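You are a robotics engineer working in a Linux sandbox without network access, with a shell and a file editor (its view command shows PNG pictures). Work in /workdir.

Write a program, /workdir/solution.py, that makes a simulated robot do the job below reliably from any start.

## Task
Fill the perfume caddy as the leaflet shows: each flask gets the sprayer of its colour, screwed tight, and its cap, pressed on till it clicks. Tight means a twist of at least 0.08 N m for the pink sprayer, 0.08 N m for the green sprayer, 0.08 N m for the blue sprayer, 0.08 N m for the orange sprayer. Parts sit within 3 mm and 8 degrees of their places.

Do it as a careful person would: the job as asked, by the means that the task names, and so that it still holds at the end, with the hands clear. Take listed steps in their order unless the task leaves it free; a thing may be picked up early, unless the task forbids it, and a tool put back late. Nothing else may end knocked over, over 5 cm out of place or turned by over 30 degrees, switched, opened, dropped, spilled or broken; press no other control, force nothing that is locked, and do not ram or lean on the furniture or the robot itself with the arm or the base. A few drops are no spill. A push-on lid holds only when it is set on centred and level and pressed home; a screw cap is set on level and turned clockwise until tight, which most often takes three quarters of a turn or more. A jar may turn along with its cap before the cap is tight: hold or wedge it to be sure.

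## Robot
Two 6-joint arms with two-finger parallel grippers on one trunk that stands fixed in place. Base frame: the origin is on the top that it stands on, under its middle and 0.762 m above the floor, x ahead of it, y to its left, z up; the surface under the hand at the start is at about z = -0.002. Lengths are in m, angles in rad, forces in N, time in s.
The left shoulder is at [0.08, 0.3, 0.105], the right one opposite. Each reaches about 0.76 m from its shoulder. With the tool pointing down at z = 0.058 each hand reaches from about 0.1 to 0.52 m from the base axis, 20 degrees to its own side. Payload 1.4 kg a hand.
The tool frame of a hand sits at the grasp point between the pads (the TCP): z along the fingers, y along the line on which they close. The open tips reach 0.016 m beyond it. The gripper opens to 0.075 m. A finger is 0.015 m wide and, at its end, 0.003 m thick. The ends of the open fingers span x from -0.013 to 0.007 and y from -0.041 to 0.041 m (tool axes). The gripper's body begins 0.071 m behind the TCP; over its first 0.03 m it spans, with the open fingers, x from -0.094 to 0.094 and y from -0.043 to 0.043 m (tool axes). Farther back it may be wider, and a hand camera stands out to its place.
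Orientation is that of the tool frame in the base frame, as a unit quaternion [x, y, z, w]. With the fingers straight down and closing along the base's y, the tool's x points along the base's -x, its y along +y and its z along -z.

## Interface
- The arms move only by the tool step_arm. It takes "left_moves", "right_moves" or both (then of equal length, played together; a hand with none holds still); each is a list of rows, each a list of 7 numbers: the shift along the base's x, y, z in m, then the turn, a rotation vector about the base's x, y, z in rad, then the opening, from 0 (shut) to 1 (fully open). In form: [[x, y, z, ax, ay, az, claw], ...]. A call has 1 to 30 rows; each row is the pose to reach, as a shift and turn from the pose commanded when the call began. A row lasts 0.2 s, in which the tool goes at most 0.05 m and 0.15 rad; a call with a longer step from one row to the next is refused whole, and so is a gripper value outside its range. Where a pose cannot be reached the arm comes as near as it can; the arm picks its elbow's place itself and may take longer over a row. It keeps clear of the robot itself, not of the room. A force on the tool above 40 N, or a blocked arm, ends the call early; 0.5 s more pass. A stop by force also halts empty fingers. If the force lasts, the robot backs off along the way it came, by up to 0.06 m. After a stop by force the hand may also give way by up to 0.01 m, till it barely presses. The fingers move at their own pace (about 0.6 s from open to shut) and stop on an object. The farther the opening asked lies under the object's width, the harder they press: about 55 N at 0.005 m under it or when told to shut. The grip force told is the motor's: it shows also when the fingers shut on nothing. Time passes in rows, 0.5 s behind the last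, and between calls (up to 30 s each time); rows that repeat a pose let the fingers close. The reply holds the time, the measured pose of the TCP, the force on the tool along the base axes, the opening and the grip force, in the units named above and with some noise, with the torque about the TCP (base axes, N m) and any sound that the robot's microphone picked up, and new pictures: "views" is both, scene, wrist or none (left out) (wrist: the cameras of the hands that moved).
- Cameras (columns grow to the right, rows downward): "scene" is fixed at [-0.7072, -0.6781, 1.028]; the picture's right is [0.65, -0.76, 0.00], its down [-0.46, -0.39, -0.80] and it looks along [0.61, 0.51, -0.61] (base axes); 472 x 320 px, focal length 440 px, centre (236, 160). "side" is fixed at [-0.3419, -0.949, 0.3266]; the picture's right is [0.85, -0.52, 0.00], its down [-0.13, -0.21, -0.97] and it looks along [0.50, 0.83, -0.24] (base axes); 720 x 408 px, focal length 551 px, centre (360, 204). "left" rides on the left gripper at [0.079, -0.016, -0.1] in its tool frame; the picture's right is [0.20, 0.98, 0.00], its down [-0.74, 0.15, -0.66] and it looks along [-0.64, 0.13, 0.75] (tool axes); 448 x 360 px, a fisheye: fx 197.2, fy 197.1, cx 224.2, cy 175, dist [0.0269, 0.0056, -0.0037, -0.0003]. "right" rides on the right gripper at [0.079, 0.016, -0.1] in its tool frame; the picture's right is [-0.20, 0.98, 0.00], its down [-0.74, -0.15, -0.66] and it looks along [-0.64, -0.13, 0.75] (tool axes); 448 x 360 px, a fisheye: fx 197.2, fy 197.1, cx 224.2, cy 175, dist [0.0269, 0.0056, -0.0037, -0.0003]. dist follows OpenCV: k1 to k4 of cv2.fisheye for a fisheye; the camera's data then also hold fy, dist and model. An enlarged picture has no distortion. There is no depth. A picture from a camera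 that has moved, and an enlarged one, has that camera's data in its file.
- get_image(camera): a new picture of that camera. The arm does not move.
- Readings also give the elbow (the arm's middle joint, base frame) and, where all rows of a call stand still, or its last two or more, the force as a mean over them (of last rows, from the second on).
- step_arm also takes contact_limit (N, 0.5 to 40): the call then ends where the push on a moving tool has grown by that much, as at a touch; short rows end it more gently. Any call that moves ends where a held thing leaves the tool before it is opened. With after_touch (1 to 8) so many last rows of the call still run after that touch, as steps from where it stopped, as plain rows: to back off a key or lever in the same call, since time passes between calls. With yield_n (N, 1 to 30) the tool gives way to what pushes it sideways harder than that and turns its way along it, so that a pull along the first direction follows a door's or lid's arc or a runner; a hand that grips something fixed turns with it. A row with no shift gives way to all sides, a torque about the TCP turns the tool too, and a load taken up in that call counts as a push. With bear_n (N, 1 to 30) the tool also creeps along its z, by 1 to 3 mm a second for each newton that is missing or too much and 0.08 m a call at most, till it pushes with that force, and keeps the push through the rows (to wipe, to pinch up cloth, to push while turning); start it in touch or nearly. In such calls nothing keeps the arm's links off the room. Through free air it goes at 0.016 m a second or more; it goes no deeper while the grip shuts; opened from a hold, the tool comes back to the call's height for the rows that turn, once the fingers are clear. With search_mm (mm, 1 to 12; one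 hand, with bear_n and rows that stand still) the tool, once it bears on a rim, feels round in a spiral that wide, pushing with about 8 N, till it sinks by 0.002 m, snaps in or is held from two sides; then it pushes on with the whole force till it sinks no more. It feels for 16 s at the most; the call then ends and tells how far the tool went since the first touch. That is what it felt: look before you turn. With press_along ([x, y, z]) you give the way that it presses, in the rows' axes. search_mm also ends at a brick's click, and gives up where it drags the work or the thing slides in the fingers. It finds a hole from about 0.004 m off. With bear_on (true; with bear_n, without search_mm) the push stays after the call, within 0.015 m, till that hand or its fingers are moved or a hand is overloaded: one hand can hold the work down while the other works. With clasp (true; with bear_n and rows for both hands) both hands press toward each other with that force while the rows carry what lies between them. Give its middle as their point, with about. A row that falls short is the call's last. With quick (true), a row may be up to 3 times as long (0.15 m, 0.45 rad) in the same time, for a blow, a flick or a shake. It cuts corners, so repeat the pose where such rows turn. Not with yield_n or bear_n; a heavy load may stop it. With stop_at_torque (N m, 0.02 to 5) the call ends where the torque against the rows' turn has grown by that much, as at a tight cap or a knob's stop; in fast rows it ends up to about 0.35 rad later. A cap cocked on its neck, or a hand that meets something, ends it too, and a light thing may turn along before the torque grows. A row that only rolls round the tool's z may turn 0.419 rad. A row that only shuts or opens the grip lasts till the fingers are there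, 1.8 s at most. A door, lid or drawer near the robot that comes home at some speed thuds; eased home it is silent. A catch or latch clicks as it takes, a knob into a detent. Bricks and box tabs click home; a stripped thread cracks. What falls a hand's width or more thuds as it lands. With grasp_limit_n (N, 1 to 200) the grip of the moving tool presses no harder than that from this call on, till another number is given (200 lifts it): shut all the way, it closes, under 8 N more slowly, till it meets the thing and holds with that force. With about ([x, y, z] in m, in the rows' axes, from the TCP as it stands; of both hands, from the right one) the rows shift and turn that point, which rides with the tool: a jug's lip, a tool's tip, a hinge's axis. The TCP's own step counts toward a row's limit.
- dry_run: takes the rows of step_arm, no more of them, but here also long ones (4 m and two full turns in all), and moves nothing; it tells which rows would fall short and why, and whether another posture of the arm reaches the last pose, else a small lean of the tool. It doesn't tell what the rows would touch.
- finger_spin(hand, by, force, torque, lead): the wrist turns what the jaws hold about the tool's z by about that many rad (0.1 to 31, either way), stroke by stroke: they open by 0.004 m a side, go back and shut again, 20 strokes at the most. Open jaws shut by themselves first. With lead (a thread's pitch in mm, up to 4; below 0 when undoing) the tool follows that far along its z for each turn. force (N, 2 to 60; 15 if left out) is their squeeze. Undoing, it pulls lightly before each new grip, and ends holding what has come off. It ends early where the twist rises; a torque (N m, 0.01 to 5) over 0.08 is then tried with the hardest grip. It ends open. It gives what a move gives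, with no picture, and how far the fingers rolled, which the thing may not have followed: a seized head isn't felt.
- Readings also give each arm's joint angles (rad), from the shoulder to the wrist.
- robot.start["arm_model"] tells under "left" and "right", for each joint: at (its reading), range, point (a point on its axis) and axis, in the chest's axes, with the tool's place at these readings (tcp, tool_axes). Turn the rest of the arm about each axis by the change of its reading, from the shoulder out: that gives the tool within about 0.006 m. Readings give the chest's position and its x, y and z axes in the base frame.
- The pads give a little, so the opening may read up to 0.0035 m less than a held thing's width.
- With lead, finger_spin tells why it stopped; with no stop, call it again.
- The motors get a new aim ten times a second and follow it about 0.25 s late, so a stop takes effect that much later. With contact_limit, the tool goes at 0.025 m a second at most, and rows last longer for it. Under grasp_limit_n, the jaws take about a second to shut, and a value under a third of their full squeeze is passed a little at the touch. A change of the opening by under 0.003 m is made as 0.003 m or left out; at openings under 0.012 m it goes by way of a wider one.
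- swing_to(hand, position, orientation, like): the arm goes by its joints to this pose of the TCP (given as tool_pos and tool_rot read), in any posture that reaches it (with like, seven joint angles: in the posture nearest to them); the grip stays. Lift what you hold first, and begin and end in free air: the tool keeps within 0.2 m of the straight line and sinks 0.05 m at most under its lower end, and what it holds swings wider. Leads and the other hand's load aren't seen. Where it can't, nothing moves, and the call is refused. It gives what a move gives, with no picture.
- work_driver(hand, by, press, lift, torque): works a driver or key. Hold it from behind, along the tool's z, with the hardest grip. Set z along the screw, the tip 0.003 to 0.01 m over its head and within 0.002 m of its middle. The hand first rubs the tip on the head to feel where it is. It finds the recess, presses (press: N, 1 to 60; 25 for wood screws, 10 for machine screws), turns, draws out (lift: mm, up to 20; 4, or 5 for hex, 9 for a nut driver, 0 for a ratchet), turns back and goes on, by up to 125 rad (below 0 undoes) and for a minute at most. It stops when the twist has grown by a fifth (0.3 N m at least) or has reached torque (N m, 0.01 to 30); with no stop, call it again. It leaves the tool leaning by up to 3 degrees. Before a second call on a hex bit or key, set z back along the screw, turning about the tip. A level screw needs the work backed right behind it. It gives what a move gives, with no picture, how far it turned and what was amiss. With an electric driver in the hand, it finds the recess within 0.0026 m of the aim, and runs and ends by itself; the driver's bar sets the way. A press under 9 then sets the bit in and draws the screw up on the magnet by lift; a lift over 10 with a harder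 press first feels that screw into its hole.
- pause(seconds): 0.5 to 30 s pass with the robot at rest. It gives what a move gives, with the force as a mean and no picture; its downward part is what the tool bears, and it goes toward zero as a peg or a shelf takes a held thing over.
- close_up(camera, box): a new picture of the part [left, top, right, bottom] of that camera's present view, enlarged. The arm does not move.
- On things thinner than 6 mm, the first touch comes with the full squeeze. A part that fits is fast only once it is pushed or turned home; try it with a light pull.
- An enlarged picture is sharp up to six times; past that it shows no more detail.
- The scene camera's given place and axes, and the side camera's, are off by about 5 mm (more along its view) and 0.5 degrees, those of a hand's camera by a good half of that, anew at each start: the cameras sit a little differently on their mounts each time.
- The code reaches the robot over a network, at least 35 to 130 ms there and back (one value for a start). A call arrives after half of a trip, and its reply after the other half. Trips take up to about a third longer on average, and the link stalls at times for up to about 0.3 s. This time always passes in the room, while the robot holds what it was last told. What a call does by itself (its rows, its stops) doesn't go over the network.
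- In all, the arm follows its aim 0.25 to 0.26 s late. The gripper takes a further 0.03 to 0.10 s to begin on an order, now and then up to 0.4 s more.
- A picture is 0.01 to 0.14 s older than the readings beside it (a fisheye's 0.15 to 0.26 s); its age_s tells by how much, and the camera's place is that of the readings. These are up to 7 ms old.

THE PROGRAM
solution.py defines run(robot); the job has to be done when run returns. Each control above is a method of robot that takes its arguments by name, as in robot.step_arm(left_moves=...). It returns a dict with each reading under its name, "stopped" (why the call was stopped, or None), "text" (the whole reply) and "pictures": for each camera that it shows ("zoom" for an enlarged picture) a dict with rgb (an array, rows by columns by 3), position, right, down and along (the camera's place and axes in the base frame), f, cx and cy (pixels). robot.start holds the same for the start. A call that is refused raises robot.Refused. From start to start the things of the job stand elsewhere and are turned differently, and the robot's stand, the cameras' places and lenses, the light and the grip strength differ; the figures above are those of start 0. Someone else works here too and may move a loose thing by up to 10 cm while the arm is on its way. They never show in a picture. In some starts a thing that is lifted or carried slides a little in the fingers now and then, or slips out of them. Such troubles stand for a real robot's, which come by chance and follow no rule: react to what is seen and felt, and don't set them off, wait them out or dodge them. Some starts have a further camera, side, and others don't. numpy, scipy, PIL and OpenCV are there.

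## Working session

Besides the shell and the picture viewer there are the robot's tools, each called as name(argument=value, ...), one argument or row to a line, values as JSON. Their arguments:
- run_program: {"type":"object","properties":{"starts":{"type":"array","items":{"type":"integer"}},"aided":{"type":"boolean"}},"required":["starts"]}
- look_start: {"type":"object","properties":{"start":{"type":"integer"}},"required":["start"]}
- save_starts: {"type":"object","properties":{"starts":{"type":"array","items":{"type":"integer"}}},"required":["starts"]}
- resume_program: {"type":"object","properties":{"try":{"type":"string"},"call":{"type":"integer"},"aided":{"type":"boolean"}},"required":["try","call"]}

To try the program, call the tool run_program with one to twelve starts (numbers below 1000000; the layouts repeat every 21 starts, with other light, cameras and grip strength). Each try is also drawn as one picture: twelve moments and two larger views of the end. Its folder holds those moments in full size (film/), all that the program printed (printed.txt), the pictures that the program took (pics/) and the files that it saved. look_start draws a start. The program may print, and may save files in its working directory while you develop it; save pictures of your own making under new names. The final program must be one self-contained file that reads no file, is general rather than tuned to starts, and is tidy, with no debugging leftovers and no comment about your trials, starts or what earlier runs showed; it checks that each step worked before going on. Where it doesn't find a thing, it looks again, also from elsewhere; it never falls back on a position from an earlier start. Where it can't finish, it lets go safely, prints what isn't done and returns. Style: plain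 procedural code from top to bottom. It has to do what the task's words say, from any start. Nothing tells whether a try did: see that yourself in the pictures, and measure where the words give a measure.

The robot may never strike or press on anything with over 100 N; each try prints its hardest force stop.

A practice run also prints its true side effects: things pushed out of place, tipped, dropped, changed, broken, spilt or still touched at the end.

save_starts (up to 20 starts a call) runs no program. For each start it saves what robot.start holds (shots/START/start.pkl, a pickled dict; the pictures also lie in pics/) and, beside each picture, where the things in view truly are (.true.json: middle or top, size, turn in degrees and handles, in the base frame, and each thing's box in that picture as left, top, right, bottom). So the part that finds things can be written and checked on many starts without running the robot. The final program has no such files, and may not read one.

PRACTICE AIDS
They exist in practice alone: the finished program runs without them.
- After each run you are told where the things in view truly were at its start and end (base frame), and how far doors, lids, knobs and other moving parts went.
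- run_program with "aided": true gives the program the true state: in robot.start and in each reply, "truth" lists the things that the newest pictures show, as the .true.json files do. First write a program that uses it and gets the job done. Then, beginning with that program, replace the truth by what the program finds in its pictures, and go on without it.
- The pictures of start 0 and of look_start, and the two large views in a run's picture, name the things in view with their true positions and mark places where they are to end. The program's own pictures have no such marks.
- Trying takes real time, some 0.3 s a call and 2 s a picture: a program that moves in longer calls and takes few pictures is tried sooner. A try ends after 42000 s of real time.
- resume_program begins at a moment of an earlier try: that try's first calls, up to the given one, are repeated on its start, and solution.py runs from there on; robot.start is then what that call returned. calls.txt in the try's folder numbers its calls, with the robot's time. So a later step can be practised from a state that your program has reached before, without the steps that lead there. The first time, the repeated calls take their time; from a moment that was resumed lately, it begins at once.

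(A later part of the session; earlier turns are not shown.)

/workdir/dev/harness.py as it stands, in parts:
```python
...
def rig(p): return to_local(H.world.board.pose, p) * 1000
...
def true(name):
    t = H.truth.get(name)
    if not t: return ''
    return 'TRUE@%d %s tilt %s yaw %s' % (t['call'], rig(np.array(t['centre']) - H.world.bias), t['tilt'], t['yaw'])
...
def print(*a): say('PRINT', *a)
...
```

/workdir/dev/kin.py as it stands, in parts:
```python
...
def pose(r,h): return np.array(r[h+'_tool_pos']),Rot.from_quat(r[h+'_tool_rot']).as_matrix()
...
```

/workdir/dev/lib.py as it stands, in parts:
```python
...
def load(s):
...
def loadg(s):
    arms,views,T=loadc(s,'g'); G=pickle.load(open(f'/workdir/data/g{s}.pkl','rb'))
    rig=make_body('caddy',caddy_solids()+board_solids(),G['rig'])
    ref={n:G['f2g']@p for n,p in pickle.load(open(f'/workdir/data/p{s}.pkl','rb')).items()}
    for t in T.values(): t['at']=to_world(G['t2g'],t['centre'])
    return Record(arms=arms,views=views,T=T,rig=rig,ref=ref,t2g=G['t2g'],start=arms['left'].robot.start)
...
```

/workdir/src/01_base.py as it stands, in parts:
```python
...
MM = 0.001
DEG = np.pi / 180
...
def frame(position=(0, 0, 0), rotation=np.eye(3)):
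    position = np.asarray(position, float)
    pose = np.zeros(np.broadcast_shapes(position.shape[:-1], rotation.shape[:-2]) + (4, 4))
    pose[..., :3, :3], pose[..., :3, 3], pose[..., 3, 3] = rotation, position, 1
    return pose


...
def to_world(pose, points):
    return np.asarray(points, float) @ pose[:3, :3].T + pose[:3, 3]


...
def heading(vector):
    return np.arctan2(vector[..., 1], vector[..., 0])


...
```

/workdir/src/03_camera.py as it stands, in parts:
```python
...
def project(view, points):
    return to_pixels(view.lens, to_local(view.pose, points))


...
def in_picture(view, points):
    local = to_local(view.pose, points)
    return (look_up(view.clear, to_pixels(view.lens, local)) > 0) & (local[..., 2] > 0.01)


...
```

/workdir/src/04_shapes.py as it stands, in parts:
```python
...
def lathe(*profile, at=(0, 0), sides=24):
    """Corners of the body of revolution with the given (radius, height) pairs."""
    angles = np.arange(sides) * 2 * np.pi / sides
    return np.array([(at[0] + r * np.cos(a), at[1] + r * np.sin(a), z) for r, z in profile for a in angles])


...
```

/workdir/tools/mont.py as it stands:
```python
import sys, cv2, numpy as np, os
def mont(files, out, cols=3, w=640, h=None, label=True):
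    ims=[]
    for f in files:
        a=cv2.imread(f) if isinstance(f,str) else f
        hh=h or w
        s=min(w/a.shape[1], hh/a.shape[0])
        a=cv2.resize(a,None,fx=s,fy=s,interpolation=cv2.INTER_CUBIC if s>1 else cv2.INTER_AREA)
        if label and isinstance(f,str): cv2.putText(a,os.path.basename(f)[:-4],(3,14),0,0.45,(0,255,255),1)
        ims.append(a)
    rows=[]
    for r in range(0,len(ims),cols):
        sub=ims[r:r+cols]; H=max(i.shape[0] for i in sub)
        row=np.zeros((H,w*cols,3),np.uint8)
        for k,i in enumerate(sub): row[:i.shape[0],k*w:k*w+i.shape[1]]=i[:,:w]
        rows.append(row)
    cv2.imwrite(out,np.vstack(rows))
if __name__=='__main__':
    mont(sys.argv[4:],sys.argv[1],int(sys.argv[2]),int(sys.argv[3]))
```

```bash
cd /workdir && cat dev/harness.py; cat tools/b.sh tools/l.sh; cat dev/lib.py | head -110; cat dev/plan1.py dev/e7.py dev/tr.py
```

```text
# ================================================================ DEV HARNESS
import pickle, os, time, traceback, functools, sys
np.set_printoptions(suppress=True, precision=1, linewidth=200)
H = Record(calls=0, truth={}, time=0, depth=0, world=None, n=0, out=open('log.txt', 'w'), last=None, start=int(os.getcwd().split('start')[-1].split('_')[0]) if 'start' in os.getcwd() else -1)
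def say(*a):
    H.out.write('%4d %6.1f %s%s\n' % (H.calls, H.time, ' ' * H.depth, ' '.join(str(x) for x in a))); H.out.flush()
class Spy:
    def __init__(s, r): s.r = r; s.start = r.start; s.Refused = r.Refused; s.note(r.start)
    def note(s, rep):
        H.time = rep.get('time', H.time)
        for t in rep.get('truth', []):
            w = t['name'].split(); n = (w[0] + ' ' + w[-1]) if w[0] in COLOURS else 'funnel' if 'funnel' in w else t['name']; H.truth[n] = dict(t, call=H.calls)
    def __getattr__(s, n):
        def f(**k):
            H.calls += 1; rep = getattr(s.r, n)(**k); s.note(rep); H.last = rep if 'left_width' in rep or 'right_width' in rep else H.last or {}
            extra = [l for l in rep['text'].split('\n') if l.strip() and not l.startswith(('time', 'left_', 'right_', 'chest', 'truth')) and 'joints allow' not in l]
            if n not in ('get_image', 'close_up') and (rep['stopped'] or extra or n != 'step_arm'): say('!!', n, rep['stopped'], ' / '.join(extra)[:500])
            return rep
        return f
def rig(p): return to_local(H.world.board.pose, p) * 1000
def where(pose): return '%s tilt %.1f head %.0f' % (rig(pose[:3, 3]), np.arccos(np.clip(pose[2, 2], -1, 1)) / DEG, heading(pose[:3, 2 if pose[2, 2] < .99 else 0] @ H.world.board.pose[:3, :3]) / DEG)
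def true(name):
    t = H.truth.get(name)
    if not t: return ''
    return 'TRUE@%d %s tilt %s yaw %s' % (t['call'], rig(np.array(t['centre']) - H.world.bias), t['tilt'], t['yaw'])
def mid(p):
    c = to_world(p.pose, (p.corners.min(0) + p.corners.max(0)) / 2); return 'mid %s' % rig(c)
def overlay(v, bodies, others=()):
    im = np.ascontiguousarray((255 * (v.rgb[..., ::-1] / 255.) ** .75).astype(np.uint8))
    for b in bodies:
        for u in project(v, outline(v, b, others).points): cv2.circle(im, tuple((u * 8).round().astype(int).tolist()), 7, (0, 255, 255), -1, cv2.LINE_AA, 3)
    return im
def snap(tag, views, bodies=(), others=()):
    ims = [overlay(v, bodies, others) for v in views]; h = 400
    cv2.imwrite('v%04d_%s.jpg' % (H.calls, tag.replace(' ', '_')), np.hstack([cv2.resize(i, (int(i.shape[1] * h / i.shape[0]), h), interpolation=cv2.INTER_AREA) for i in ims]))
class Packer(pickle.Pickler):
    def persistent_id(s, o): return 'robot' if isinstance(o, Spy) else None
def dump(name, obj):
    with open(name, 'wb') as f: Packer(f).dump(obj)
def undump(name, robot=None):
    u = pickle.Unpickler(open(name, 'rb')); u.persistent_load = lambda _: robot; return u.load()
def checkpoint(world, tag):
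    keep = [getattr(p, 'views', None) for p in world.parts]
    for p in world.parts: p.views = []
    dump('c%04d.pkl' % H.calls, world); say('CHECKPOINT', tag)
    for p, v in zip(world.parts, keep): p.views = v
def restore(robot, name, call):
    H.world = undump('/workdir/runs/%s/c%04d.pkl' % (name, call), robot); H.calls = call; return H.world
def watch(name, after=None, before=None):
    if name not in globals(): return
    f = globals()[name]
    @functools.wraps(f)
    def g(*a, **k):
        if before: before(*a, **k)
        H.depth += 1
        try: r = f(*a, **k)
        except Setback as e:
            if not getattr(e, 'told', 0): say('SETBACK in', name, ':', e); e.told = 1
            raise
        finally: H.depth -= 1
        if after: after(r, *a, **k)
        return r
    globals()[name] = g
def d6(e): return '%s%s' % (e[:3] * 1000, e[3:] / DEG)
def _survey(w, robot):
    H.world = w; t = H.truth.get('perfume caddy')
    w.bias = np.array(t['centre']) + [0, 0, .0105] - w.caddy.pose[:3, 3] if t else np.zeros(3)
    say('survey: bias', w.bias * 1000, 'rig', w.rig.pose[:3, 3] * 1000)
    for p in w.parts: say(' ', p.name, p.pose is not None and where(p.pose) + ' ' + mid(p), true(p.name))
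watch('survey', _survey)
def _align(c, stops, *a, **k): H.support = '%.2f/%d' % (c.support, c.samples)
watch('align_to_rig', _align)
def _prelook(w, arm, *a): H.cam = forward(nudged(arm.given_base, arm.belief[BASE]), arm.driven + joint_error(arm.driven, arm.belief))
watch('look', lambda v, w, arm, *a: say('look', arm.name, 'trim', d6(difference(tool(arm), H.cam)), H.support), _prelook)
def _inspect(r, w, p):
    say('inspect', p.name, r, '%.2f' % p.likeness, where(p.pose), mid(p), true(p.name)); snap('insp ' + p.name, p.views, [p], others_than(w, p))
watch('inspect', _inspect)
watch('choose_pick', lambda k, w, p: k.worth > HOPELESS and say('pick', k.arm.name, 'worth %.0f w%.0f h%.0f d%.0f lean %.0f skew %.0f slant %.0f pitch %.0f' % (k.worth, k.width * 1e3, *k.values[:2] * 1e3, *k.values[3:6] / DEG, pitch_in_hand(k.tool, p.pose) / DEG)))
def grip_text(arm): return 'w %.1f grip %s pitch %.1f side %.1f' % (arm.width * 1e3, arm.grip[:3, 3] * 1e3, pitch_in_hand(np.eye(4), arm.grip) / DEG, arm.grip[1, 2] / DEG)
def _take(arm, w, p): say('took', p.name, grip_text(arm))
watch('take', _take)
def _refine(r, b, views, spread, *a, **k):
    if sys._getframe(2).f_code.co_name in ('take', 'screw', 'set_in'):
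        say('refine', sys._getframe(2).f_code.co_name, b.name, '%.2f' % r, d6(difference(b.pose, H.before)))
        if sys._getframe(2).f_code.co_name == 'take': snap('hover ' + b.name, views, [b], scenery(H.world, b))
watch('refine', _refine, lambda b, *a, **k: setattr(H, 'before', b.pose))
watch('find_mouth', lambda r, *a: say('mouth', np.array(r) * 100))
watch('twist', lambda r, arm: r > .07 and say('twist %.2f %.2f' % (r, arm.torque[2]), 'facing %.0f' % (heading(-tool(arm)[:3, 0]) / DEG)))
watch('pressing', None, lambda arm, q, f, p: say('press', f, 'F', arm.force, d6(difference(tool(arm), forward(arm.base, q)))))
watch('lower', lambda r, arm, goal, h: say('lower', r, d6(difference(tool(arm), goal))))
watch('choose_stopover', lambda r, *a: say('stopover %.0f' % r.worth, where(r.pose)))
for _n in ('screw', 'press', 'bring', 'recover', 'locate', 'set_in', 'put_down'): watch(_n)
watch('work_on', lambda r, w, p: say('DONE' if finished(p) else 'FAILED', p.name), lambda w, p: checkpoint(w, p.name))
def _grip(r, w, arm, *a):
    p = arm.held; say('check_grip', grip_text(arm), 'like %.2f' % likeness(p, p.views, scenery(w, p)), mid(p), true(p.name)); snap('grip ' + p.name, p.views, [p, w.caddy], scenery(w, p, w.caddy))
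watch('check_grip', _grip)
watch('home_in', lambda r, arm, goal, *a: say('home_in', d6(difference(tool(arm), goal))))
watch('straight', lambda r, arm, goal, *a, **k: H.world and say('straight', arm.name[0], rig(goal[:3, 3]), 'miss', d6(difference(tool(arm), goal)), 'F', arm.force, 'w %.1f' % (arm.width * 1e3)))
def _t(*a): H.t0 = time.process_time()
watch('plan_path', lambda r, w, arm, g: (r is None or len(r) > 1) and say('path', arm.name, r and len(r), '%.1fs' % (time.process_time() - H.t0)), _t)

_print = print
def print(*a): say('PRINT', *a)
def verdict():
    w = H.world; c = H.truth.get('perfume caddy'); n = open('log.txt').read()
    _print('setbacks', n.count('Trying again'), 'unfinished', [p.name for p in w.parts if not finished(p)])
_run = run
def run(robot):
    try: _run(Spy(robot))
    except Exception as e: say(traceback.format_exc()); _print('CRASH', repr(e))
    checkpoint(H.world, 'end'); verdict()
#!/bin/bash
cd /workdir; cat src/*.py dev/harness.py "$@" > solution.py; python3 -m pyflakes solution.py 2>/dev/null | head; python3 -c "compile(open('solution.py').read(),'s','exec')"
#!/bin/bash
d=/workdir/runs/${1:-$(ls /workdir/runs | tail -1)}; echo $d; sed -E 's/^ *([0-9]+) +[0-9.]+ /\1 /; s/ +/ /g; s/\[ /[/g; s/ \]/]/g; s/\. / /g; s/\.\]/]/g' $d/log.txt | cut -c1-${W:-220}
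import glob,pickle,sys,time,os
try: os.remove("/tmp/m.png")
except OSError: pass
sys.path.insert(0,'/workdir/tools'); from mont import mont
for _f in sorted(glob.glob('/workdir/src/*.py')): exec(compile(open(_f).read(),_f,'exec'))
np.set_printoptions(suppress=True,precision=2,linewidth=200)
STARTS=eval(os.environ.get("ST","[s for s in range(20) if s!=17]"))
def load(s):
    D=pickle.load(open(f'/workdir/data/s{s}.pkl','rb'))
    robot=Record(start=D['start'])
    arms={n:make_arm(robot,n) for n in('left','right')}
    views=[]
    for d in D['views']:
        a=arms[d['arm']]; a.driven=d['q']; a.width=d['width']
        v=make_view(a,d['lens']); v.tag=d['tag']; v.q=d['q']; v.stop=(d['arm'],d['stop']); v.other=d['other']; views.append(v)
    return arms,views,D['truth']
def loadc(s,key='c'):
    arms,views,T=load(s); C=pickle.load(open(f'/workdir/data/{key}{s}.pkl','rb')); ids=list(dict.fromkeys(v.stop for v in views))
    for v in views: v.pose=C['P'][ids.index(v.stop)]
    for k,a in enumerate(arms.values()):
        if key=='f': a.mount=nudged(C['mount'][k],C['x'][14*k+6:14*k+12])
        else: set_calibration(a,C['cal'][k])
    return arms,views,T
def draw(v,bodies,others=(),scale=1,crop=None):
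    im=cv2.resize((255*(v.rgb[...,::-1]/255.)**.75).astype(np.uint8),None,fx=scale,fy=scale,interpolation=cv2.INTER_CUBIC)
    for b in bodies:
        e=outline(v,b,others)
        for u in (project(v,e.points)+.5)*scale-.5: cv2.circle(im,tuple((u*8).round().astype(int)),7,(0,255,255),-1,cv2.LINE_AA,3)
    if crop is not None:
        u=project(v,to_world(bodies[0].pose,bodies[0].corners))*scale; lo=np.clip(u.min(0)-crop,0,np.array(im.shape[1::-1])-9).astype(int); hi=np.maximum(u.max(0)+crop,lo+8).astype(int); im=im[lo[1]:hi[1],lo[0]:hi[0]]
    return im
def kind_of(n): return n.split()[-1]
def truth_pose(t):
    k=kind_of(t['name']); R=turn(Z,t['yaw']*DEG)
    if k=='caddy': return frame([*t['centre'][:2],np.mean([t["foot_top_z"][0]+.028,t["centre"][2]+.0105,t["foot_top_z"][1]-.007])],R)
    return frame(t['centre'],R)
def local_edges(views,body,reach,others=()):
    e=gather_edges(views,body,reach,others)
    if e is None: return None
    e.points=to_local(body.pose,e.points); e.across=e.across@body.pose[:3,:3]; return e
def cat_edges(L):
    L=[vars(e) for e in L if e is not None]; return Record(**{k:np.concatenate([e[k] for e in L]) for k in L[0]})
def sub_edges(e,m): return Record(**{k:v[m] for k,v in vars(e).items()})
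def extents(body,E,tols=(1.5,1,.7,.5,.4,.3,.3,.3)):
    own=np.repeat(np.arange(len(body.solids)),[len(p.samples) for p in body.solids])[E.index]
    for k,p in enumerate(body.solids):
        e=sub_edges(E,own==k)
        if len(e.points)<10: continue
        half=np.ptp(p.corners,axis=0)/2; J=np.c_[e.across,e.across*(e.points-p.middle)/half*(half>.0003)]; x=np.zeros(6)
        for tol in np.repeat(tols,3):
            o,m=nearest_edges(e,J@x,tol*MM); w=J.T*m/edge_noise(e)**2; x=np.linalg.solve(w@J+np.eye(6)*1e6,w@o)
        print(k,p.paint,len(o),'merit %.2f'%m.mean(),'mid',(p.middle+x[:3])*1000,'half',(half+x[3:])*1000,'z',(p.middle[2]+x[2]+np.r_[-1,1]*(half[2]+x[5]))*1000)
def tomo(items,rr,zz,square=False,res=.1,span=8):
    """items: (view,pose). Edge energy over (r,z) in mm."""
    R=np.arange(*rr,res)*MM; H=np.arange(*zz,res)*MM; acc=np.zeros((len(H),len(R))); G=grid(H,R)
    for v,pose in items:
        im=cv2.GaussianBlur(np.log(v.rgb.astype(np.float32)+15),(0,0),1.0); eye=to_local(pose,v.pose[:3,3])
        for k in range(24):
            a=(k//6*90 if square else k*15)*DEG; u=np.r_[np.cos(a),np.sin(a),0]; t=np.cross(Z,u)
            p=u*R.mean()+Z*H.mean()+(t*(k%6-2.5)/2.5*span*MM if square else 0); ac=unit(np.cross(t,eye-p))
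            if not in_picture(v,to_world(pose,p)) or abs(unit(eye-p)@t)>.9: continue
            ss=np.arange(-400,401)*.1*MM; pts=to_world(pose,p+ss[:,None]*ac); pr=look_up(im,project(v,pts))
            g=norm(ndimage.gaussian_filter1d(pr,1,axis=0,order=1)); g=g*((g>np.roll(g,1))&(g>=np.roll(g,-1)))*in_picture(v,pts); g=ndimage.gaussian_filter1d(g**2/(g**2+.025**2),1.2)
            acc+=np.interp((G[...,1]-R.mean())*(ac@u)+(G[...,0]-H.mean())*ac[2],ss,g)
    acc=acc-.7*cv2.GaussianBlur(acc,(0,0),6); im=(np.clip(acc/np.percentile(acc,99.9),0,1)*255).astype(np.uint8)[::-1]
    pk=(acc==ndimage.maximum_filter(acc,9))&(acc>.3*acc.max()); print([(round(float(r)*1000,1),round(float(z)*1000,1),round(float(w/acc.max()),1)) for w,(z,r) in sorted(zip(acc[pk],G[pk].tolist()),reverse=True)[:8]])
    return cv2.applyColorMap(im,cv2.COLORMAP_INFERNO)
SOL=dict(flask=flask_solids,sprayer=sprayer_solids,cap=cap_solids,funnel=funnel_solids,dropper=dropper_solids)
def loadg(s):
    arms,views,T=loadc(s,'g'); G=pickle.load(open(f'/workdir/data/g{s}.pkl','rb'))
    rig=make_body('caddy',caddy_solids()+board_solids(),G['rig'])
    ref={n:G['f2g']@p for n,p in pickle.load(open(f'/workdir/data/p{s}.pkl','rb')).items()}
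    for t in T.values(): t['at']=to_world(G['t2g'],t['centre'])
    return Record(arms=arms,views=views,T=T,rig=rig,ref=ref,t2g=G['t2g'],start=arms['left'].robot.start)
def loadw(s):
    D=loadg(s); D.wide=[v for v in D.views if v.tag=='wide']; D.sv=[v for v in D.views if v.tag in('wide','tile')]
    for a in D.arms.values(): learn_light(a,D.wide,D.rig)
    D.board=make_body('board',board_solids(),D.rig.pose); D.caddy=make_body('caddy',caddy_solids(),D.rig.pose); D.arms=list(D.arms.values())
    D.chest=make_body('chest',chest_solids(),pickle.load(open(f'/workdir/data/ch{s}.pkl','rb'))); return D
def show_paints(v):
    im=np.zeros(v.rgb.shape,np.uint8)
    for p,c in dict(ground=(70,40,40),black=(90,90,0),steel=(140,140,140),white=(255,255,255),gold=(0,255,255),orange=(0,128,255),pink=(180,100,255),green=(0,200,0),blue=(255,80,0)).items(): im[painted(v,p)>0]=c
    return im*v.clear[...,None]
def short(n): w=n.split(); return (w[0]+' ' if w[0] in COLOURS else '')+w[-1]
def all_parts(): return [make_part(k,c) for k in('flask','sprayer','cap') for c in COLOURS]+[make_part('funnel'),make_part('dropper')]
def perr(p,ref):
    a=np.arccos(np.clip(p.pose[:3,2]@ref[:3,2],-1,1))/DEG
    if p.kind=='flask': a=max(a,abs(wrap(heading((invert(ref)@p.pose)[:3,0]),np.pi/2))/DEG)
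    return norm(p.pose[:3,3]-ref[:3,3])*1000,a

def loadp(s,ref=True):
    D=loadw(s); W=pickle.load(open(f'/workdir/data/w{s}.pkl','rb')); D.parts=all_parts(); D.ref={short(n):p for n,p in D.ref.items()}
    for p in D.parts: p.pose=(D.ref if ref else W['parts'])[p.name]
    note_clutter(D,{'ground':W['ground'],None:W['n']}); return D
def plan_view(D,sc=1.0,spheres=()):
    im=np.full((int(520*sc),int(1040*sc),3),30,np.uint8)
    def px(p): l=to_local(D.board.pose,p)/MM; return (np.stack([l[...,0]+620,320-l[...,1]],-1)*sc).astype(np.int32)
    for i,j in np.argwhere(D.clutter[...,0]): cv2.circle(im,px(to_world(D.board.pose,SPACE_LOW+CELL*np.r_[i,j,0])).tolist(),int(3*sc),(0,0,int(40+12*D.clutter[i,j].sum())),-1)
    C=dict(pink=(180,100,255),green=(0,200,0),blue=(255,120,0),orange=(0,128,255),gold=(0,220,220))
    for b in others_than(D):
        for p in b.solids: cv2.polylines(im,[cv2.convexHull(px(to_world(b.pose,p.corners)))],True,C.get(p.paint,(190,190,190)),1,cv2.LINE_AA)
    for c,r in spheres: cv2.circle(im,px(c).tolist(),int(r*1000*sc),(255,255,0),1)
    return im
exec(open('/workdir/dev/lib.py').read())
for s in STARTS:
    D=loadp(s); o=[]; t=time.time(); D.arms[0].other,D.arms[1].other=D.arms[::-1]
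    for p in D.parts:
        txt=''
        for it in range(3):
            k=choose_pick(D,p); a=k.arm; a.grip=invert(k.tool)@p.pose; w,sp=seating(D,a,p,a.grip[None],k.width)
            c=clearance(D,a,inverse(a.base,shifted(k.tool,2*MM*Z+k.way*np.linspace(0,1,12)[:,None])),hand_balls(a,k.width+.005),others_than(D,p)).min()
            txt+=' %s%.0f w%.0f c%.0f sk%.0f p%.0f/%.0f'%(a.name[0],k.worth,k.width*1e3,c*1e3,k.values[4]/DEG,pitch_in_hand(k.tool,p.pose)/DEG,w[0])
            if w[0]>DETOUR-3: break
            a.held=p; a.width=k.width; p.upright=p.pose[2,2]>.8 and p.kind!='sprayer'; so=choose_stopover(D,a); a.held=None; p.pose=so.pose; txt+=' >%.0f'%so.worth
        if it or k.worth<-12: o.append(p.name+txt)
        p.pose=seat(D,p)
    print(s,'%.0fs'%(time.time()-t),' | '.join(o).replace('sprayer','s'),flush=True)
def run(robot):
    robot=Spy(robot); w=restore(robot,'014_start6',510); L,R=w.arms; s=w.parts[4]; p=w.parts[8]
    s.pose=w.caddy.pose@frame([-.1165,.0005,.0445])
    global lower
    def lower(arm,goal,heights):
        for h in (12,8,4,0,-4,-8,-14,-20,-28,-36,-44):
            straight(arm,shifted(goal,h*MM*Z),.15); c='click' in arm.text; tr(robot,arm,p.name,'h %d'%h)
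            if c: break
        checkpoint(w,'pressed'); straight(arm,tool(arm)); return 0
    try:
        straight(R,shifted(tool(R),.04*Z)); bring(w,p); tr(robot,L,p.name); tr(robot,R,p.name); inspect(w,p)
    except Exception as e:
        say(traceback.format_exc()); print(repr(e))
    checkpoint(w,'end')
def tr(robot,arm,name,tag=''):
    robot.get_image(camera=arm.name); T=tool(arm)
    say(tag,rig(T[:3,3]),'look %.0f'%(heading(-T[:3,0])/DEG),'lag6 %.1f'%((inverse(arm.given_base,arm.command)-arm.q)[5]/DEG),'F',arm.force,'M',(arm.torque*100).round(),'w %.1f g %.0f'%(arm.width*1e3,H.last.get(arm.name+'_finger_force',0)),true(name),H.truth['pink flask']['yaw'])
```

```bash
cd /workdir && for s in 0 4 5 6; do echo == $s; grep -n -B6 -A22 Traceback runs/016_start$s/log.txt | grep -v "in g$\|try: r = f\|\^\^" | cut -c1-200 | tail -22; done; ls runs/016_start0 | head -20; tail -3 runs/016_start0/calls.txt | cut -c1-600
```

```text
== 0
596-1028 1409.2     straight l [-3.3 -3.1 81.1] miss [-0.1 -0.8 -1.7][ 0.6  0.4 -0. ] F [ 2.9 -6.7  2.4] w 21.1
597-1029 1410.6     straight l [-3.4 -3.1 72.1] miss [-0.2 -0.5 -1.3][0.4 0.3 0. ] F [ 2.2 -5.5  2.4] w 21.1
598-1030 1411.8     straight l [-3.4 -3.1 62.6] miss [ 0.2 -1.  -0.1][0.1 0.2 0.1] F [ 2.2 -6.6  1.5] w 21.1
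599-1030 1411.8    lower True [ 0.4 -0.6 -2.1][0.1 0.2 0.1]
600-1032 1414.3    straight l [-3.  -3.3 94.6] miss [-0.4 -1.   0.8][-0.2  0.2 -0. ] F [-1.1  2.3 -0.6] w 32.2
601-1032 1414.3     path left 2 0.1s
602:1035 1420.0 Traceback (most recent call last):
603-  File "solution.py", line 1953, in run
604-    try: _run(Spy(robot))
606-  File "solution.py", line 1840, in run
607-    fill_caddy(world)
609-  File "solution.py", line 1832, in fill_caddy
610-    work_on(world, part)
615-  File "solution.py", line 1818, in work_on
616-    bring(world, part)
621-  File "solution.py", line 1717, in bring
622-    locate(world, part)
== 4
54- 198  218.9    straight l [-284.3   -7.1   45.8] miss [0.9 0.4 0.2][-0.1  0.1  0.1] F [-0.1  0.6  1.3] w 37.7
55- 199  220.4    straight l [-284.4   -7.3   24.3] miss [-0.1 -0.1  0.5][-0.1  0.2  0. ] F [0.2 1.3 2.4] w 37.7
56- 199  220.4    home_in [-0.1 -0.1  1.5][-0.1  0.2  0. ]
57- 201  224.2    straight l [-284.1   -6.6   98.3] miss [-2.   0.3 -1.8][0.1 0.4 0. ] F [-0.6 -0.2 -3.5] w 27.8
58- 201  224.2   took green flask w 27.8 grip [ 3.8  0.  18.2] pitch -20.0 side -0.0
59- 201  224.2    path left 2 0.6s
60: 204  230.7 Traceback (most recent call last):
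61-  File "solution.py", line 1953, in run
62-    try: _run(Spy(robot))
64-  File "solution.py", line 1840, in run
65-    fill_caddy(world)
67-  File "solution.py", line 1832, in fill_caddy
68-    work_on(world, part)
73-  File "solution.py", line 1818, in work_on
74-    bring(world, part)
79-  File "solution.py", line 1725, in bring
80-    if not set_in(world, arm):
== 5
349- 598  817.5    straight r [-193.1    6.9   35.5] miss [0.3 3.  4.3][ 1.8 -0.7 -0.1] F [-0.5  0.2 -0.8] w 31.3
350- 598  817.5     path right None 7.2s
351- 598  817.5     SETBACK in inspect : no clear way for the right arm
352- 598  817.5    PRINT no clear way for the right arm
353- 602  829.0    path left 2 0.1s
354- 607  835.6    path left 2 0.2s
355: 609  839.2 Traceback (most recent call last):
356-  File "solution.py", line 1953, in run
357-    try: _run(Spy(robot))
359-  File "solution.py", line 1840, in run
360-    fill_caddy(world)
362-  File "solution.py", line 1832, in fill_caddy
363-    work_on(world, part)
368-  File "solution.py", line 1818, in work_on
369-    bring(world, part)
374-  File "solution.py", line 1717, in bring
375-    locate(world, part)
== 6
1176-2958 3734.8     path right 2 0.0s
1177-2963 3740.6     look right trim [-0.3 -0.4 -0.1][-0.1 -0.   0. ] 0.33/592
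1178-2963 3740.6     path right 2 0.3s
1179-2968 3748.1     look right trim [-0.1  0.1 -0.5][ 0.2  0.1 -0. ] 0.15/235
1180-2968 3748.1    inspect dropper False 0.13 [165.2 -69.   -0.6] tilt 2.9 head 92 mid [165.2 -69.   -0.1] TRUE@2968 [ 180.1 -137.5  -24.5] tilt 97 yaw 71.0
1181-2972 3750.8    path right 2 0.1s
1182:2974 3753.7 Traceback (most recent call last):
1183-  File "solution.py", line 1953, in run
1184-    try: _run(Spy(robot))
1186-  File "solution.py", line 1840, in run
1187-    fill_caddy(world)
1189-  File "solution.py", line 1832, in fill_caddy
1190-    work_on(world, part)
1195-  File "solution.py", line 1818, in work_on
1196-    bring(world, part)
1201-  File "solution.py", line 1717, in bring
1202-    locate(world, part)
c0134.pkl
c0177.pkl
c0220.pkl
c0267.pkl
c0310.pkl
c1035.pkl
calls.txt
film
film.png
log.txt
pics
printed.txt
solution.py
v0143_insp_pink_flask.jpg
v0148_hover_pink_flask.jpg
v0157_grip_pink_flask.jpg
v0177_insp_pink_flask.jpg
v0187_insp_green_flask.jpg
v0192_hover_green_flask.jpg
v0201_grip_green_flask.jpg
1032 1414.3 s step_arm
1033 1419.0 s step_arm
1034 1420.0 s step_arm
```

```bash
cd /workdir && for s in 0 4 5 6; do echo == $s; grep -A80 Traceback runs/016_start$s/log.txt | grep "File\|Refused" | grep -v "in g$" | tail -7 | cut -c1-300; done; grep -n "too far\|farther" -r runs/016_start0/printed.txt | head -3
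```

```text
== 0
  File "solution.py", line 286, in follow
  File "solution.py", line 255, in send
  File "solution.py", line 1859, in f
Refused: row 1 steps farther than a row can; nothing moved
== 4
  File "solution.py", line 286, in follow
  File "solution.py", line 255, in send
  File "solution.py", line 1859, in f
Refused: row 1 steps farther than a row can; nothing moved
== 5
  File "solution.py", line 286, in follow
  File "solution.py", line 255, in send
  File "solution.py", line 1859, in f
Refused: row 1 steps farther than a row can; nothing moved
== 6
  File "solution.py", line 286, in follow
  File "solution.py", line 255, in send
  File "solution.py", line 1859, in f
Refused: row 1 steps farther than a row can; nothing moved
1:CRASH Refused('row 1 steps farther than a row can; nothing moved')
```

```bash
cd /workdir && W=230 tools/l.sh 016_start5 | grep -n -B8 -A6 -m1 leant; echo; grep -c leant runs/016_start*/log.txt
```

```text
137-312 look right trim [1.4 0.2 1][0.1 -0.3 -0.1] 0.72/718
138-312 inspect orange flask True 0.45 [62.8 -0.5 11.5] tilt 0.5 head -179 mid [62.8 -0.5 11.5] TRUE@312 [62.4 -1.3 11.5] tilt 0 yaw 176.0
139-312 DONE orange flask
140-312 CHECKPOINT pink sprayer
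141-317 look left trim [-0.1 0.7 -0.1][0 -0 -0] 0.71/282
142-321 look left trim [0.1 -0.8 0.1][-0 -0 -0] 0.71/65
143-321 inspect pink sprayer True 0.59 [-488.7 86.4 -17] tilt 90.2 head 137 mid [-477 75.4 -16.9] TRUE@321 [-476.8 74.9 -17.5] tilt 90 yaw 132.0
144-321 pick left worth -16 w22 h-0 d5 lean 25 skew 2 slant -14 pitch -65
145:324 !! step_arm None the left forearm leant on something, up to 4 N
146-326 look left trim [0.5 -0.1 0.6][-0 -0.1 0] 0.66/151
147-326 refine take pink sprayer 0.59 [-0.4 -0.3 0][0 -0 0.1]
148-327 !! step_arm None the left forearm leant on something, up to 14 N
149-327 straight l [-495.1 81.3 5.8] miss [8.5 4.3 21.5][1.5 -4.4 -0] F [-8.8 -1.8 6.3] w 32.0
150-328 !! step_arm None the left forearm leant on something, up to 15 N
151-328 straight l [-494.6 87.4 -6.8] miss [10.5 4.2 30.6][1.7 -5.6 0.5] F [-8.4 -1.9 9] w 32.0

runs/016_start0/log.txt:0
runs/016_start12/log.txt:0
runs/016_start15/log.txt:0
runs/016_start2/log.txt:0
runs/016_start4/log.txt:0
runs/016_start5/log.txt:5
runs/016_start6/log.txt:3
runs/016_start9/log.txt:1
```

```bash
cd /workdir && for s in 0 2 4 5 6 9 12 15; do echo "== $s"; grep -o "Trying again.*" runs/016_start$s/log.txt | cut -c14-100 | sort | uniq -c | sort -rn | head -8; done
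```

```text
== 0
      3  the pink sprayer didn't get into its place.
== 2
      5  the pink sprayer didn't get into its place.
      5  the hand didn't get to the funnel.
      5  the hand didn't get to the dropper.
      5  the hand didn't get to the blue sprayer.
      4  the hand didn't get to the orange sprayer.
      4  the hand didn't get to the green sprayer.
      1  the orange sprayer didn't get into its place.
      1  the green sprayer didn't get into its place.
== 4
== 5
      2  no clear way for the right arm.
      1  the hand didn't get to the pink sprayer.
== 6
      5  the hand didn't get to the orange sprayer.
      5  no clear way for the right arm.
      4  the green sprayer didn't get into its place.
      2  the blue sprayer is nowhere to be seen.
      2  the blue sprayer didn't come up with the hand.
      1  the right arm stopped on its way: stopped in row 5 (right hand): the held thing left t
      1  no room to turn the green sprayer.
== 9
      4  the orange sprayer didn't get into its place.
      4  the green sprayer is nowhere to be seen.
      3  the blue cap didn't get into its place.
      2  the blue cap is nowhere to be seen.
      2  no clear way for the right arm.
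      1  the right arm stopped on its way: out of reach.
      1  the pink sprayer is no longer where it was.
      1  the pink cap is nowhere to be seen.
== 12
     26  no clear way for the right arm.
== 15
      5  the orange sprayer didn't get into its place.
      5  the blue sprayer didn't get into its place.
      4  the pink sprayer didn't get into its place.
      4  the green sprayer didn't get into its place.
      3  the hand didn't get to the dropper.
      3  the funnel didn't get into its place.
      1  the hand met something on its way to the green sprayer.
      1  the hand didn't get to the funnel.
```

```bash
cd /workdir && for s in 2 6 15; do echo == $s; W=200 tools/l.sh 016_start$s | grep -B7 -m1 "SETBACK.*didn't get to"; done; echo; for s in 6 9; do W=200 tools/l.sh 016_start$s | grep -B3 -A1 -m1 "leant"; done
```

```text
== 2
2130 inspect green sprayer True 0.56 [-214.3 -44.1 -17.4] tilt 91.0 head -70 mid [-219.9 -29.1 -17.1] TRUE@2130 [-219.9 -27 -17.5] tilt 90 yaw -70.0
2130 pick right worth -7 w22 h0 d5 lean -42 skew 0 slant 6 pitch 49
2132 path right 2 0.1s
2137 look right trim [-0.6 0.2 -0.1][0.1 -0 -0] 0.65/313
2137 refine take green sprayer 0.50 [0.2 0.1 0.1][-0 0 -0]
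2138 straight r [-212.5 -48.4 13.9] miss [-2.6 0.1 -12.3][0.8 -3.4 0.1] F [0 0.5 1.5] w 31.7
2139 straight r [-211.8 -50.6 -7.2] miss [-0.6 5.1 -4.9][2 -3.8 0.1] F [0.6 0.6 5.2] w 31.7
2139 SETBACK in take : the hand didn't get to the green sprayer
== 6
2288 inspect funnel True 0.52 [188 138.8 -15.1] tilt 0.2 head 90 mid [188 138.8 -15.1] TRUE@2288 [189.9 138.4 -15.5] tilt 0 yaw 124.0
2288 pick right worth -20 w13 h20 d5 lean -34 skew 4 slant 17 pitch 58
2289 path right 2 0.5s
2294 look right trim [-2.6 -0.2 -0.6][-0.1 0.2 0.1] 0.17/358
2294 refine take orange sprayer 0.44 [-0.2 0.2 -0][-0 0 -0]
2295 straight r [-29.7 63.3 12.1] miss [6.9 8.8 8.7][2.3 -1.6 0.4] F [1.3 1.7 5.1] w 22.9
2296 straight r [-23.8 60.1 -7.2] miss [14.4 19.7 18.5][5.1 -4.3 1.5] F [0.7 2.8 6.8] w 22.9
2296 SETBACK in take : the hand didn't get to the orange sprayer
== 15
11862 look left trim [-1.3 -0.2 0][0 0 -0.1] 0.20/228
11862 inspect funnel True 0.40 [-186.3 -52.4 -12.1] tilt 1.1 head 86 mid [-186.3 -52.4 -12.1] TRUE@11862 [-187 -52.4 -10.5] tilt 0 yaw 153.0
11862 pick right worth -1 w6 h14 d6 lean -3 skew -0 slant -9 pitch -4
11869 look right trim [-2 -0.9 -0.9][-0.2 0.2 0.2] 0.42/527
11869 refine take funnel 0.57 [0.8 0.2 0.1][-0 0 0]
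11870 straight r [-186.9 -53.6 28.9] miss [-2 -4.5 -1.3][-0.6 -0.2 0.3] F [-1.7 -1 1.6] w 15.9
11871 straight r [-186.2 -50.9 12.7] miss [-2.2 -5.2 8.2][-0.2 -0.3 0.4] F [0.1 1.3 7.3] w 15.8
11871 SETBACK in take : the hand didn't get to the funnel

2131 path left 3 0.2s
2137 look left trim [0.7 0.7 0.5][-0 -0.1 0.1] 0.20/104
2137 path left 4 0.8s
2141 !! step_arm None the left forearm leant on something, up to 6 N
2144 look left trim [0.8 -0.3 -0.3][0.1 -0 0.1] 0.38/355
482 path left 2 0.1s
487 look left trim [0 0 0][0 0 0] 0.00/1
487 path left 2 0.1s
489 !! step_arm None the left forearm leant on something, up to 8 N
492 look left trim [0.6 -0.1 0.2][-0.1 0 -0] 0.71/358
```

```bash
cd /workdir && ls runs/016_start5/film runs/016_start5/pics | head -30; ls runs/016_start5/*.jpg | sed -n 15,30p
```

```text
runs/016_start5/film:
00_0s.png
01_24s.png
02_59s.png
03_82s.png
04_153s.png
05_195s.png
06_270s.png
07_342s.png
08_471s.png
09_584s.png
10_767s.png
11_839s.png

runs/016_start5/pics:
000_left.json
000_left.png
000_right.json
000_right.png
000_scene.json
000_scene.png
000_side.json
000_side.png
005_right.json
005_right.png
006_zoom.json
006_zoom.png
007_zoom.json
007_zoom.png
011_right.json
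runs/016_start5/v0293_grip_orange_flask.jpg
runs/016_start5/v0312_insp_orange_flask.jpg
runs/016_start5/v0321_insp_pink_sprayer.jpg
runs/016_start5/v0326_hover_pink_sprayer.jpg
runs/016_start5/v0338_insp_pink_sprayer.jpg
runs/016_start5/v0343_hover_pink_sprayer.jpg
runs/016_start5/v0352_grip_pink_sprayer.jpg
runs/016_start5/v0364_insp_pink_sprayer.jpg
runs/016_start5/v0369_hover_pink_sprayer.jpg
runs/016_start5/v0386_grip_pink_sprayer.jpg
runs/016_start5/v0407_insp_pink_sprayer.jpg
runs/016_start5/v0412_hover_pink_sprayer.jpg
runs/016_start5/v0427_grip_pink_sprayer.jpg
runs/016_start5/v0447_grip_pink_sprayer.jpg
runs/016_start5/v0469_grip_pink_sprayer.jpg
runs/016_start5/v0492_insp_pink_sprayer.jpg
```

```bash
cd /workdir && grep -E "^ *32[4-8] " runs/016_start5/log.txt | cut -c1-60 | head -3; ls runs/016_start5/pics | grep -E "^32[0-9].*png"; python3 tools/mont.py /tmp/m.png 2 720 runs/016_start5/pics/000_side.png runs/016_start5/pics/000_scene.png runs/016_start5/pics/325_left.png runs/016_start5/pics/000_left.png
```

```text
 324  383.1     !! step_arm None the left forearm leant on s
 326  383.1    look left trim [ 0.5 -0.1  0.6][-0.  -0.1  0.
 326  383.1    refine take pink sprayer 0.59 [-0.4 -0.3  0. 
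326_right.png
327_zoom.png[ WARN:0@0.031] global loadsave.cpp:275 findDecoder imread_('runs/016_start5/pics/325_left.png'): can't open/read file: check file path/integrity
Traceback (most recent call last):
  File "/workdir/tools/mont.py", line 19, in <module>
    mont(sys.argv[4:],sys.argv[1],int(sys.argv[2]),int(sys.argv[3]))
    ~~~~^^^^^^^^^^^^^^^^^^^^^^^^^^^^^^^^^^^^^^^^^^^^^^^^^^^^^^^^^^^^
  File "/workdir/tools/mont.py", line 7, in mont
    s=min(w/a.shape[1], hh/a.shape[0])
            ^^^^^^^
AttributeError: 'NoneType' object has no attribute 'shape'
```

View /tmp/m.png

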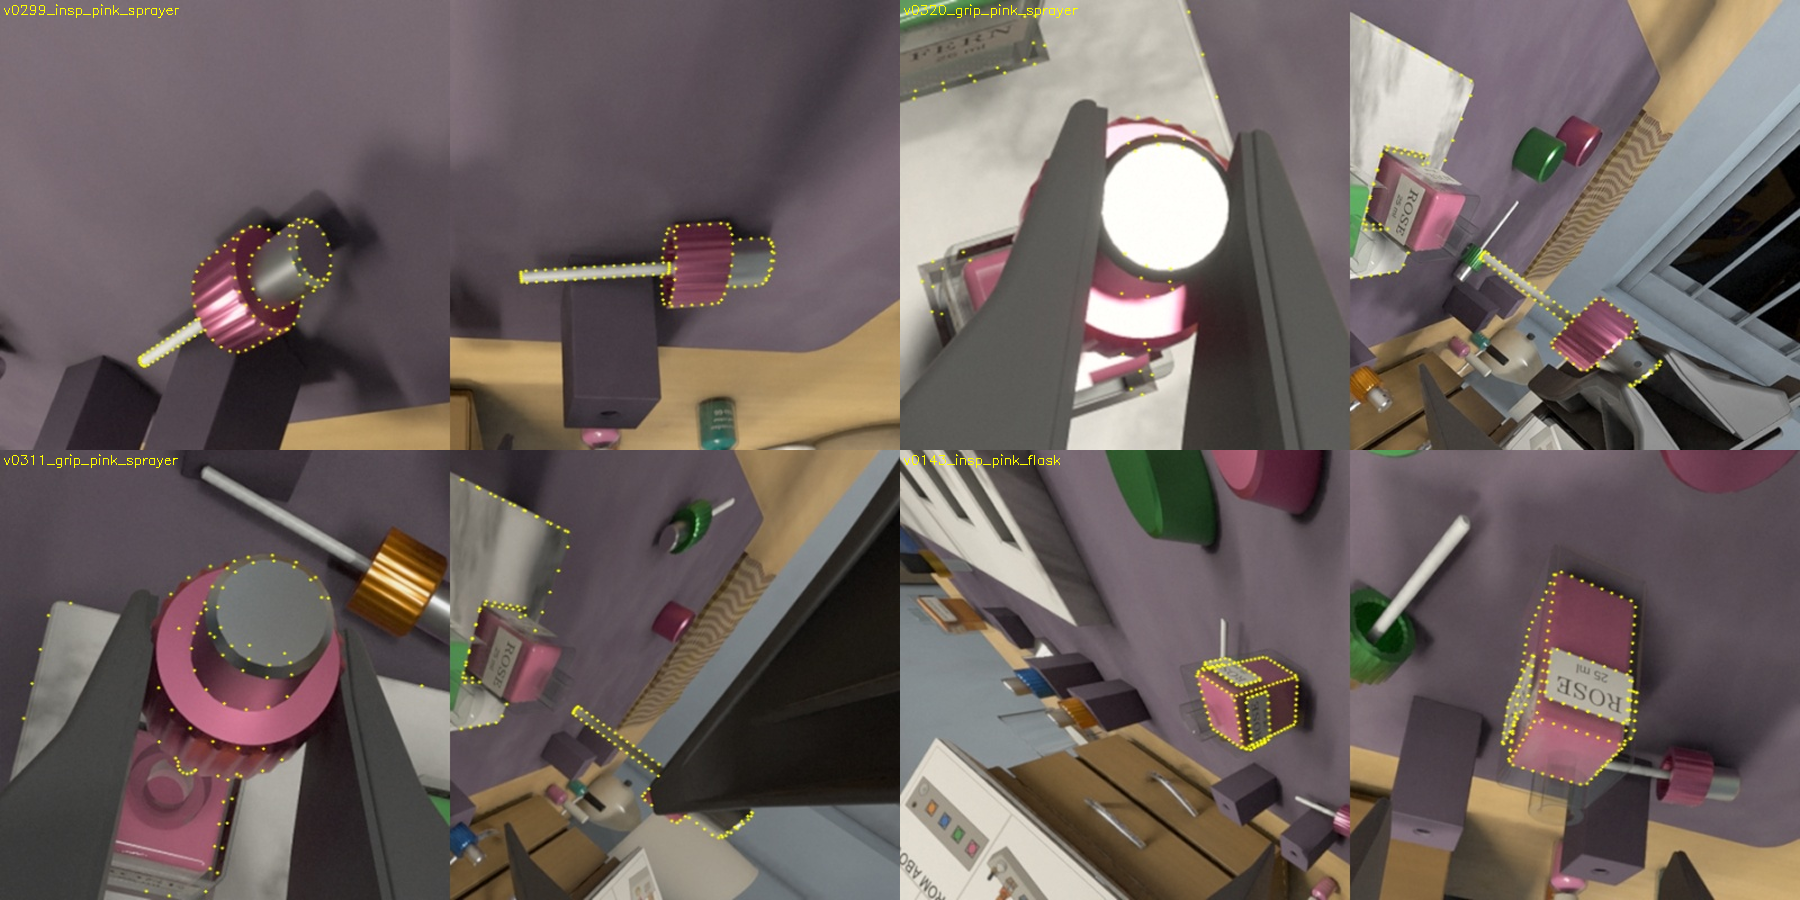

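```bash
cd /workdir && rm /tmp/m.png; python3 tools/mont.py /tmp/m.png 2 720 runs/016_start5/pics/000_side.png runs/016_start5/pics/000_scene.png; python3 - <<'E'
import json,glob
for s in (0,5,6,9):
    T={}
    for f in glob.glob(f'/workdir/shots/{s}/pics/*.true.json'):
        d=json.load(open(f))
        for t in (d if isinstance(d,list) else d.get('things',d)): T[t['name']]=t
    print(s)
    for n,t in T.items():
        if not any(c in n for c in('flask','sprayer',' cap','funnel','dropper')) and (s==0 or 'lamp' in n or 'caddy' in n or 'mirror' in n): print('  ',n,t.get('centre'),t.get('size'),t.get('yaw'))
E
```

```text
0
   lipstick stand [0.55, -0.256, 0.013] [0.032, 0.098, 0.03] 91.0
   perfume caddy [0.299, -0.155, 0.021] [0.295, 0.086, 0.035] -89.0
5
6
9
```

View /tmp/m.png

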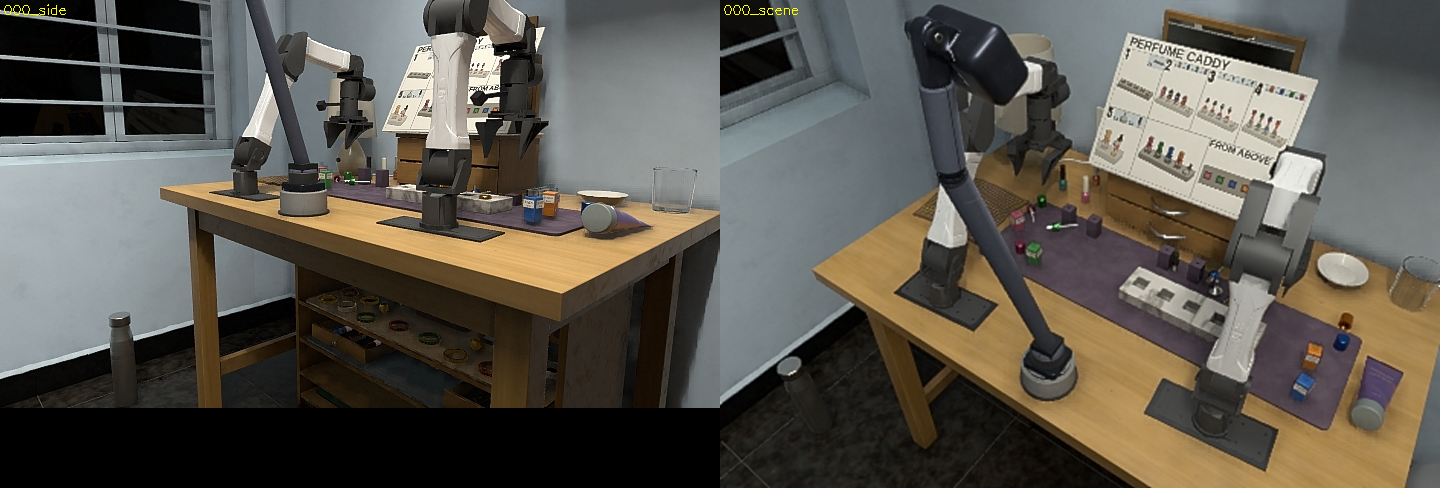

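```bash
cd /workdir && cat > dev/lamp.py <<'E'
exec(open('/workdir/dev/lib.py').read())
ims=[]
for s in [0,1,2,3,4,5,6,7,8,9,10,12]:
    D=loadg(s)
    lamp=np.vstack([lathe((r,z),at=(-588,297),sides=40) for r,z in((135,130),(100,310),(50,-34))])*MM
    P=to_world(D.rig.pose,lamp)
    row=[]
    pic=D.start['pictures']['scene']; v=Record(lens=pic,rgb=pic['rgb'],pose=frame(pic['position'],np.transpose([pic['right'],pic['down'],pic['along']])))
    cands=[w for w in D.views if w.tag=='wide']
    w=max(cands,key=lambda w:in_picture(w,P).sum())
    for v in (v,w):
        u=project(v,P); im=cv2.resize(np.ascontiguousarray(v.rgb[...,::-1]),None,fx=3,fy=3,interpolation=cv2.INTER_CUBIC); u=(u+.5)*3
        for p in u: cv2.circle(im,tuple(p.astype(int).tolist()),2,(0,0,255),-1)
        lo=np.maximum(u.min(0)-60,0).astype(int); hi=(u.max(0)+60).astype(int)
        row.append(cv2.resize(im[lo[1]:hi[1],lo[0]:hi[0]],(230,280)))
    ims.append(np.hstack(row)); print(s,D.rig.pose[:3,3],heading(D.rig.pose[:3,0])/DEG)
cv2.imwrite('/tmp/m.png',np.vstack([np.hstack(ims[i:i+4]) for i in(0,4,8)]))
E
python3 dev/lamp.py
```

```text
0 [ 0.29 -0.16  0.03] -88.62307990636823
1 [ 0.26 -0.18  0.04] -96.36599701884906
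2 [ 0.3  -0.15  0.03] -90.1524464167261
3 [ 0.31 -0.16  0.03] -88.76086973634945
4 [ 0.26 -0.16  0.03] -91.821329064512
5 [ 0.27 -0.18  0.03] -95.13830203130193
6 [ 0.31 -0.15  0.03] -89.4077260722076
7 [ 0.32 -0.15  0.02] -85.77093834054894
8 [ 0.27 -0.14  0.03] -87.91494730670362
9 [ 0.3  -0.15  0.03] -88.9284372580846
10 [ 0.31 -0.15  0.03] -85.69887631973982
12 [ 0.28 -0.17  0.03] -94.77452735039994
```

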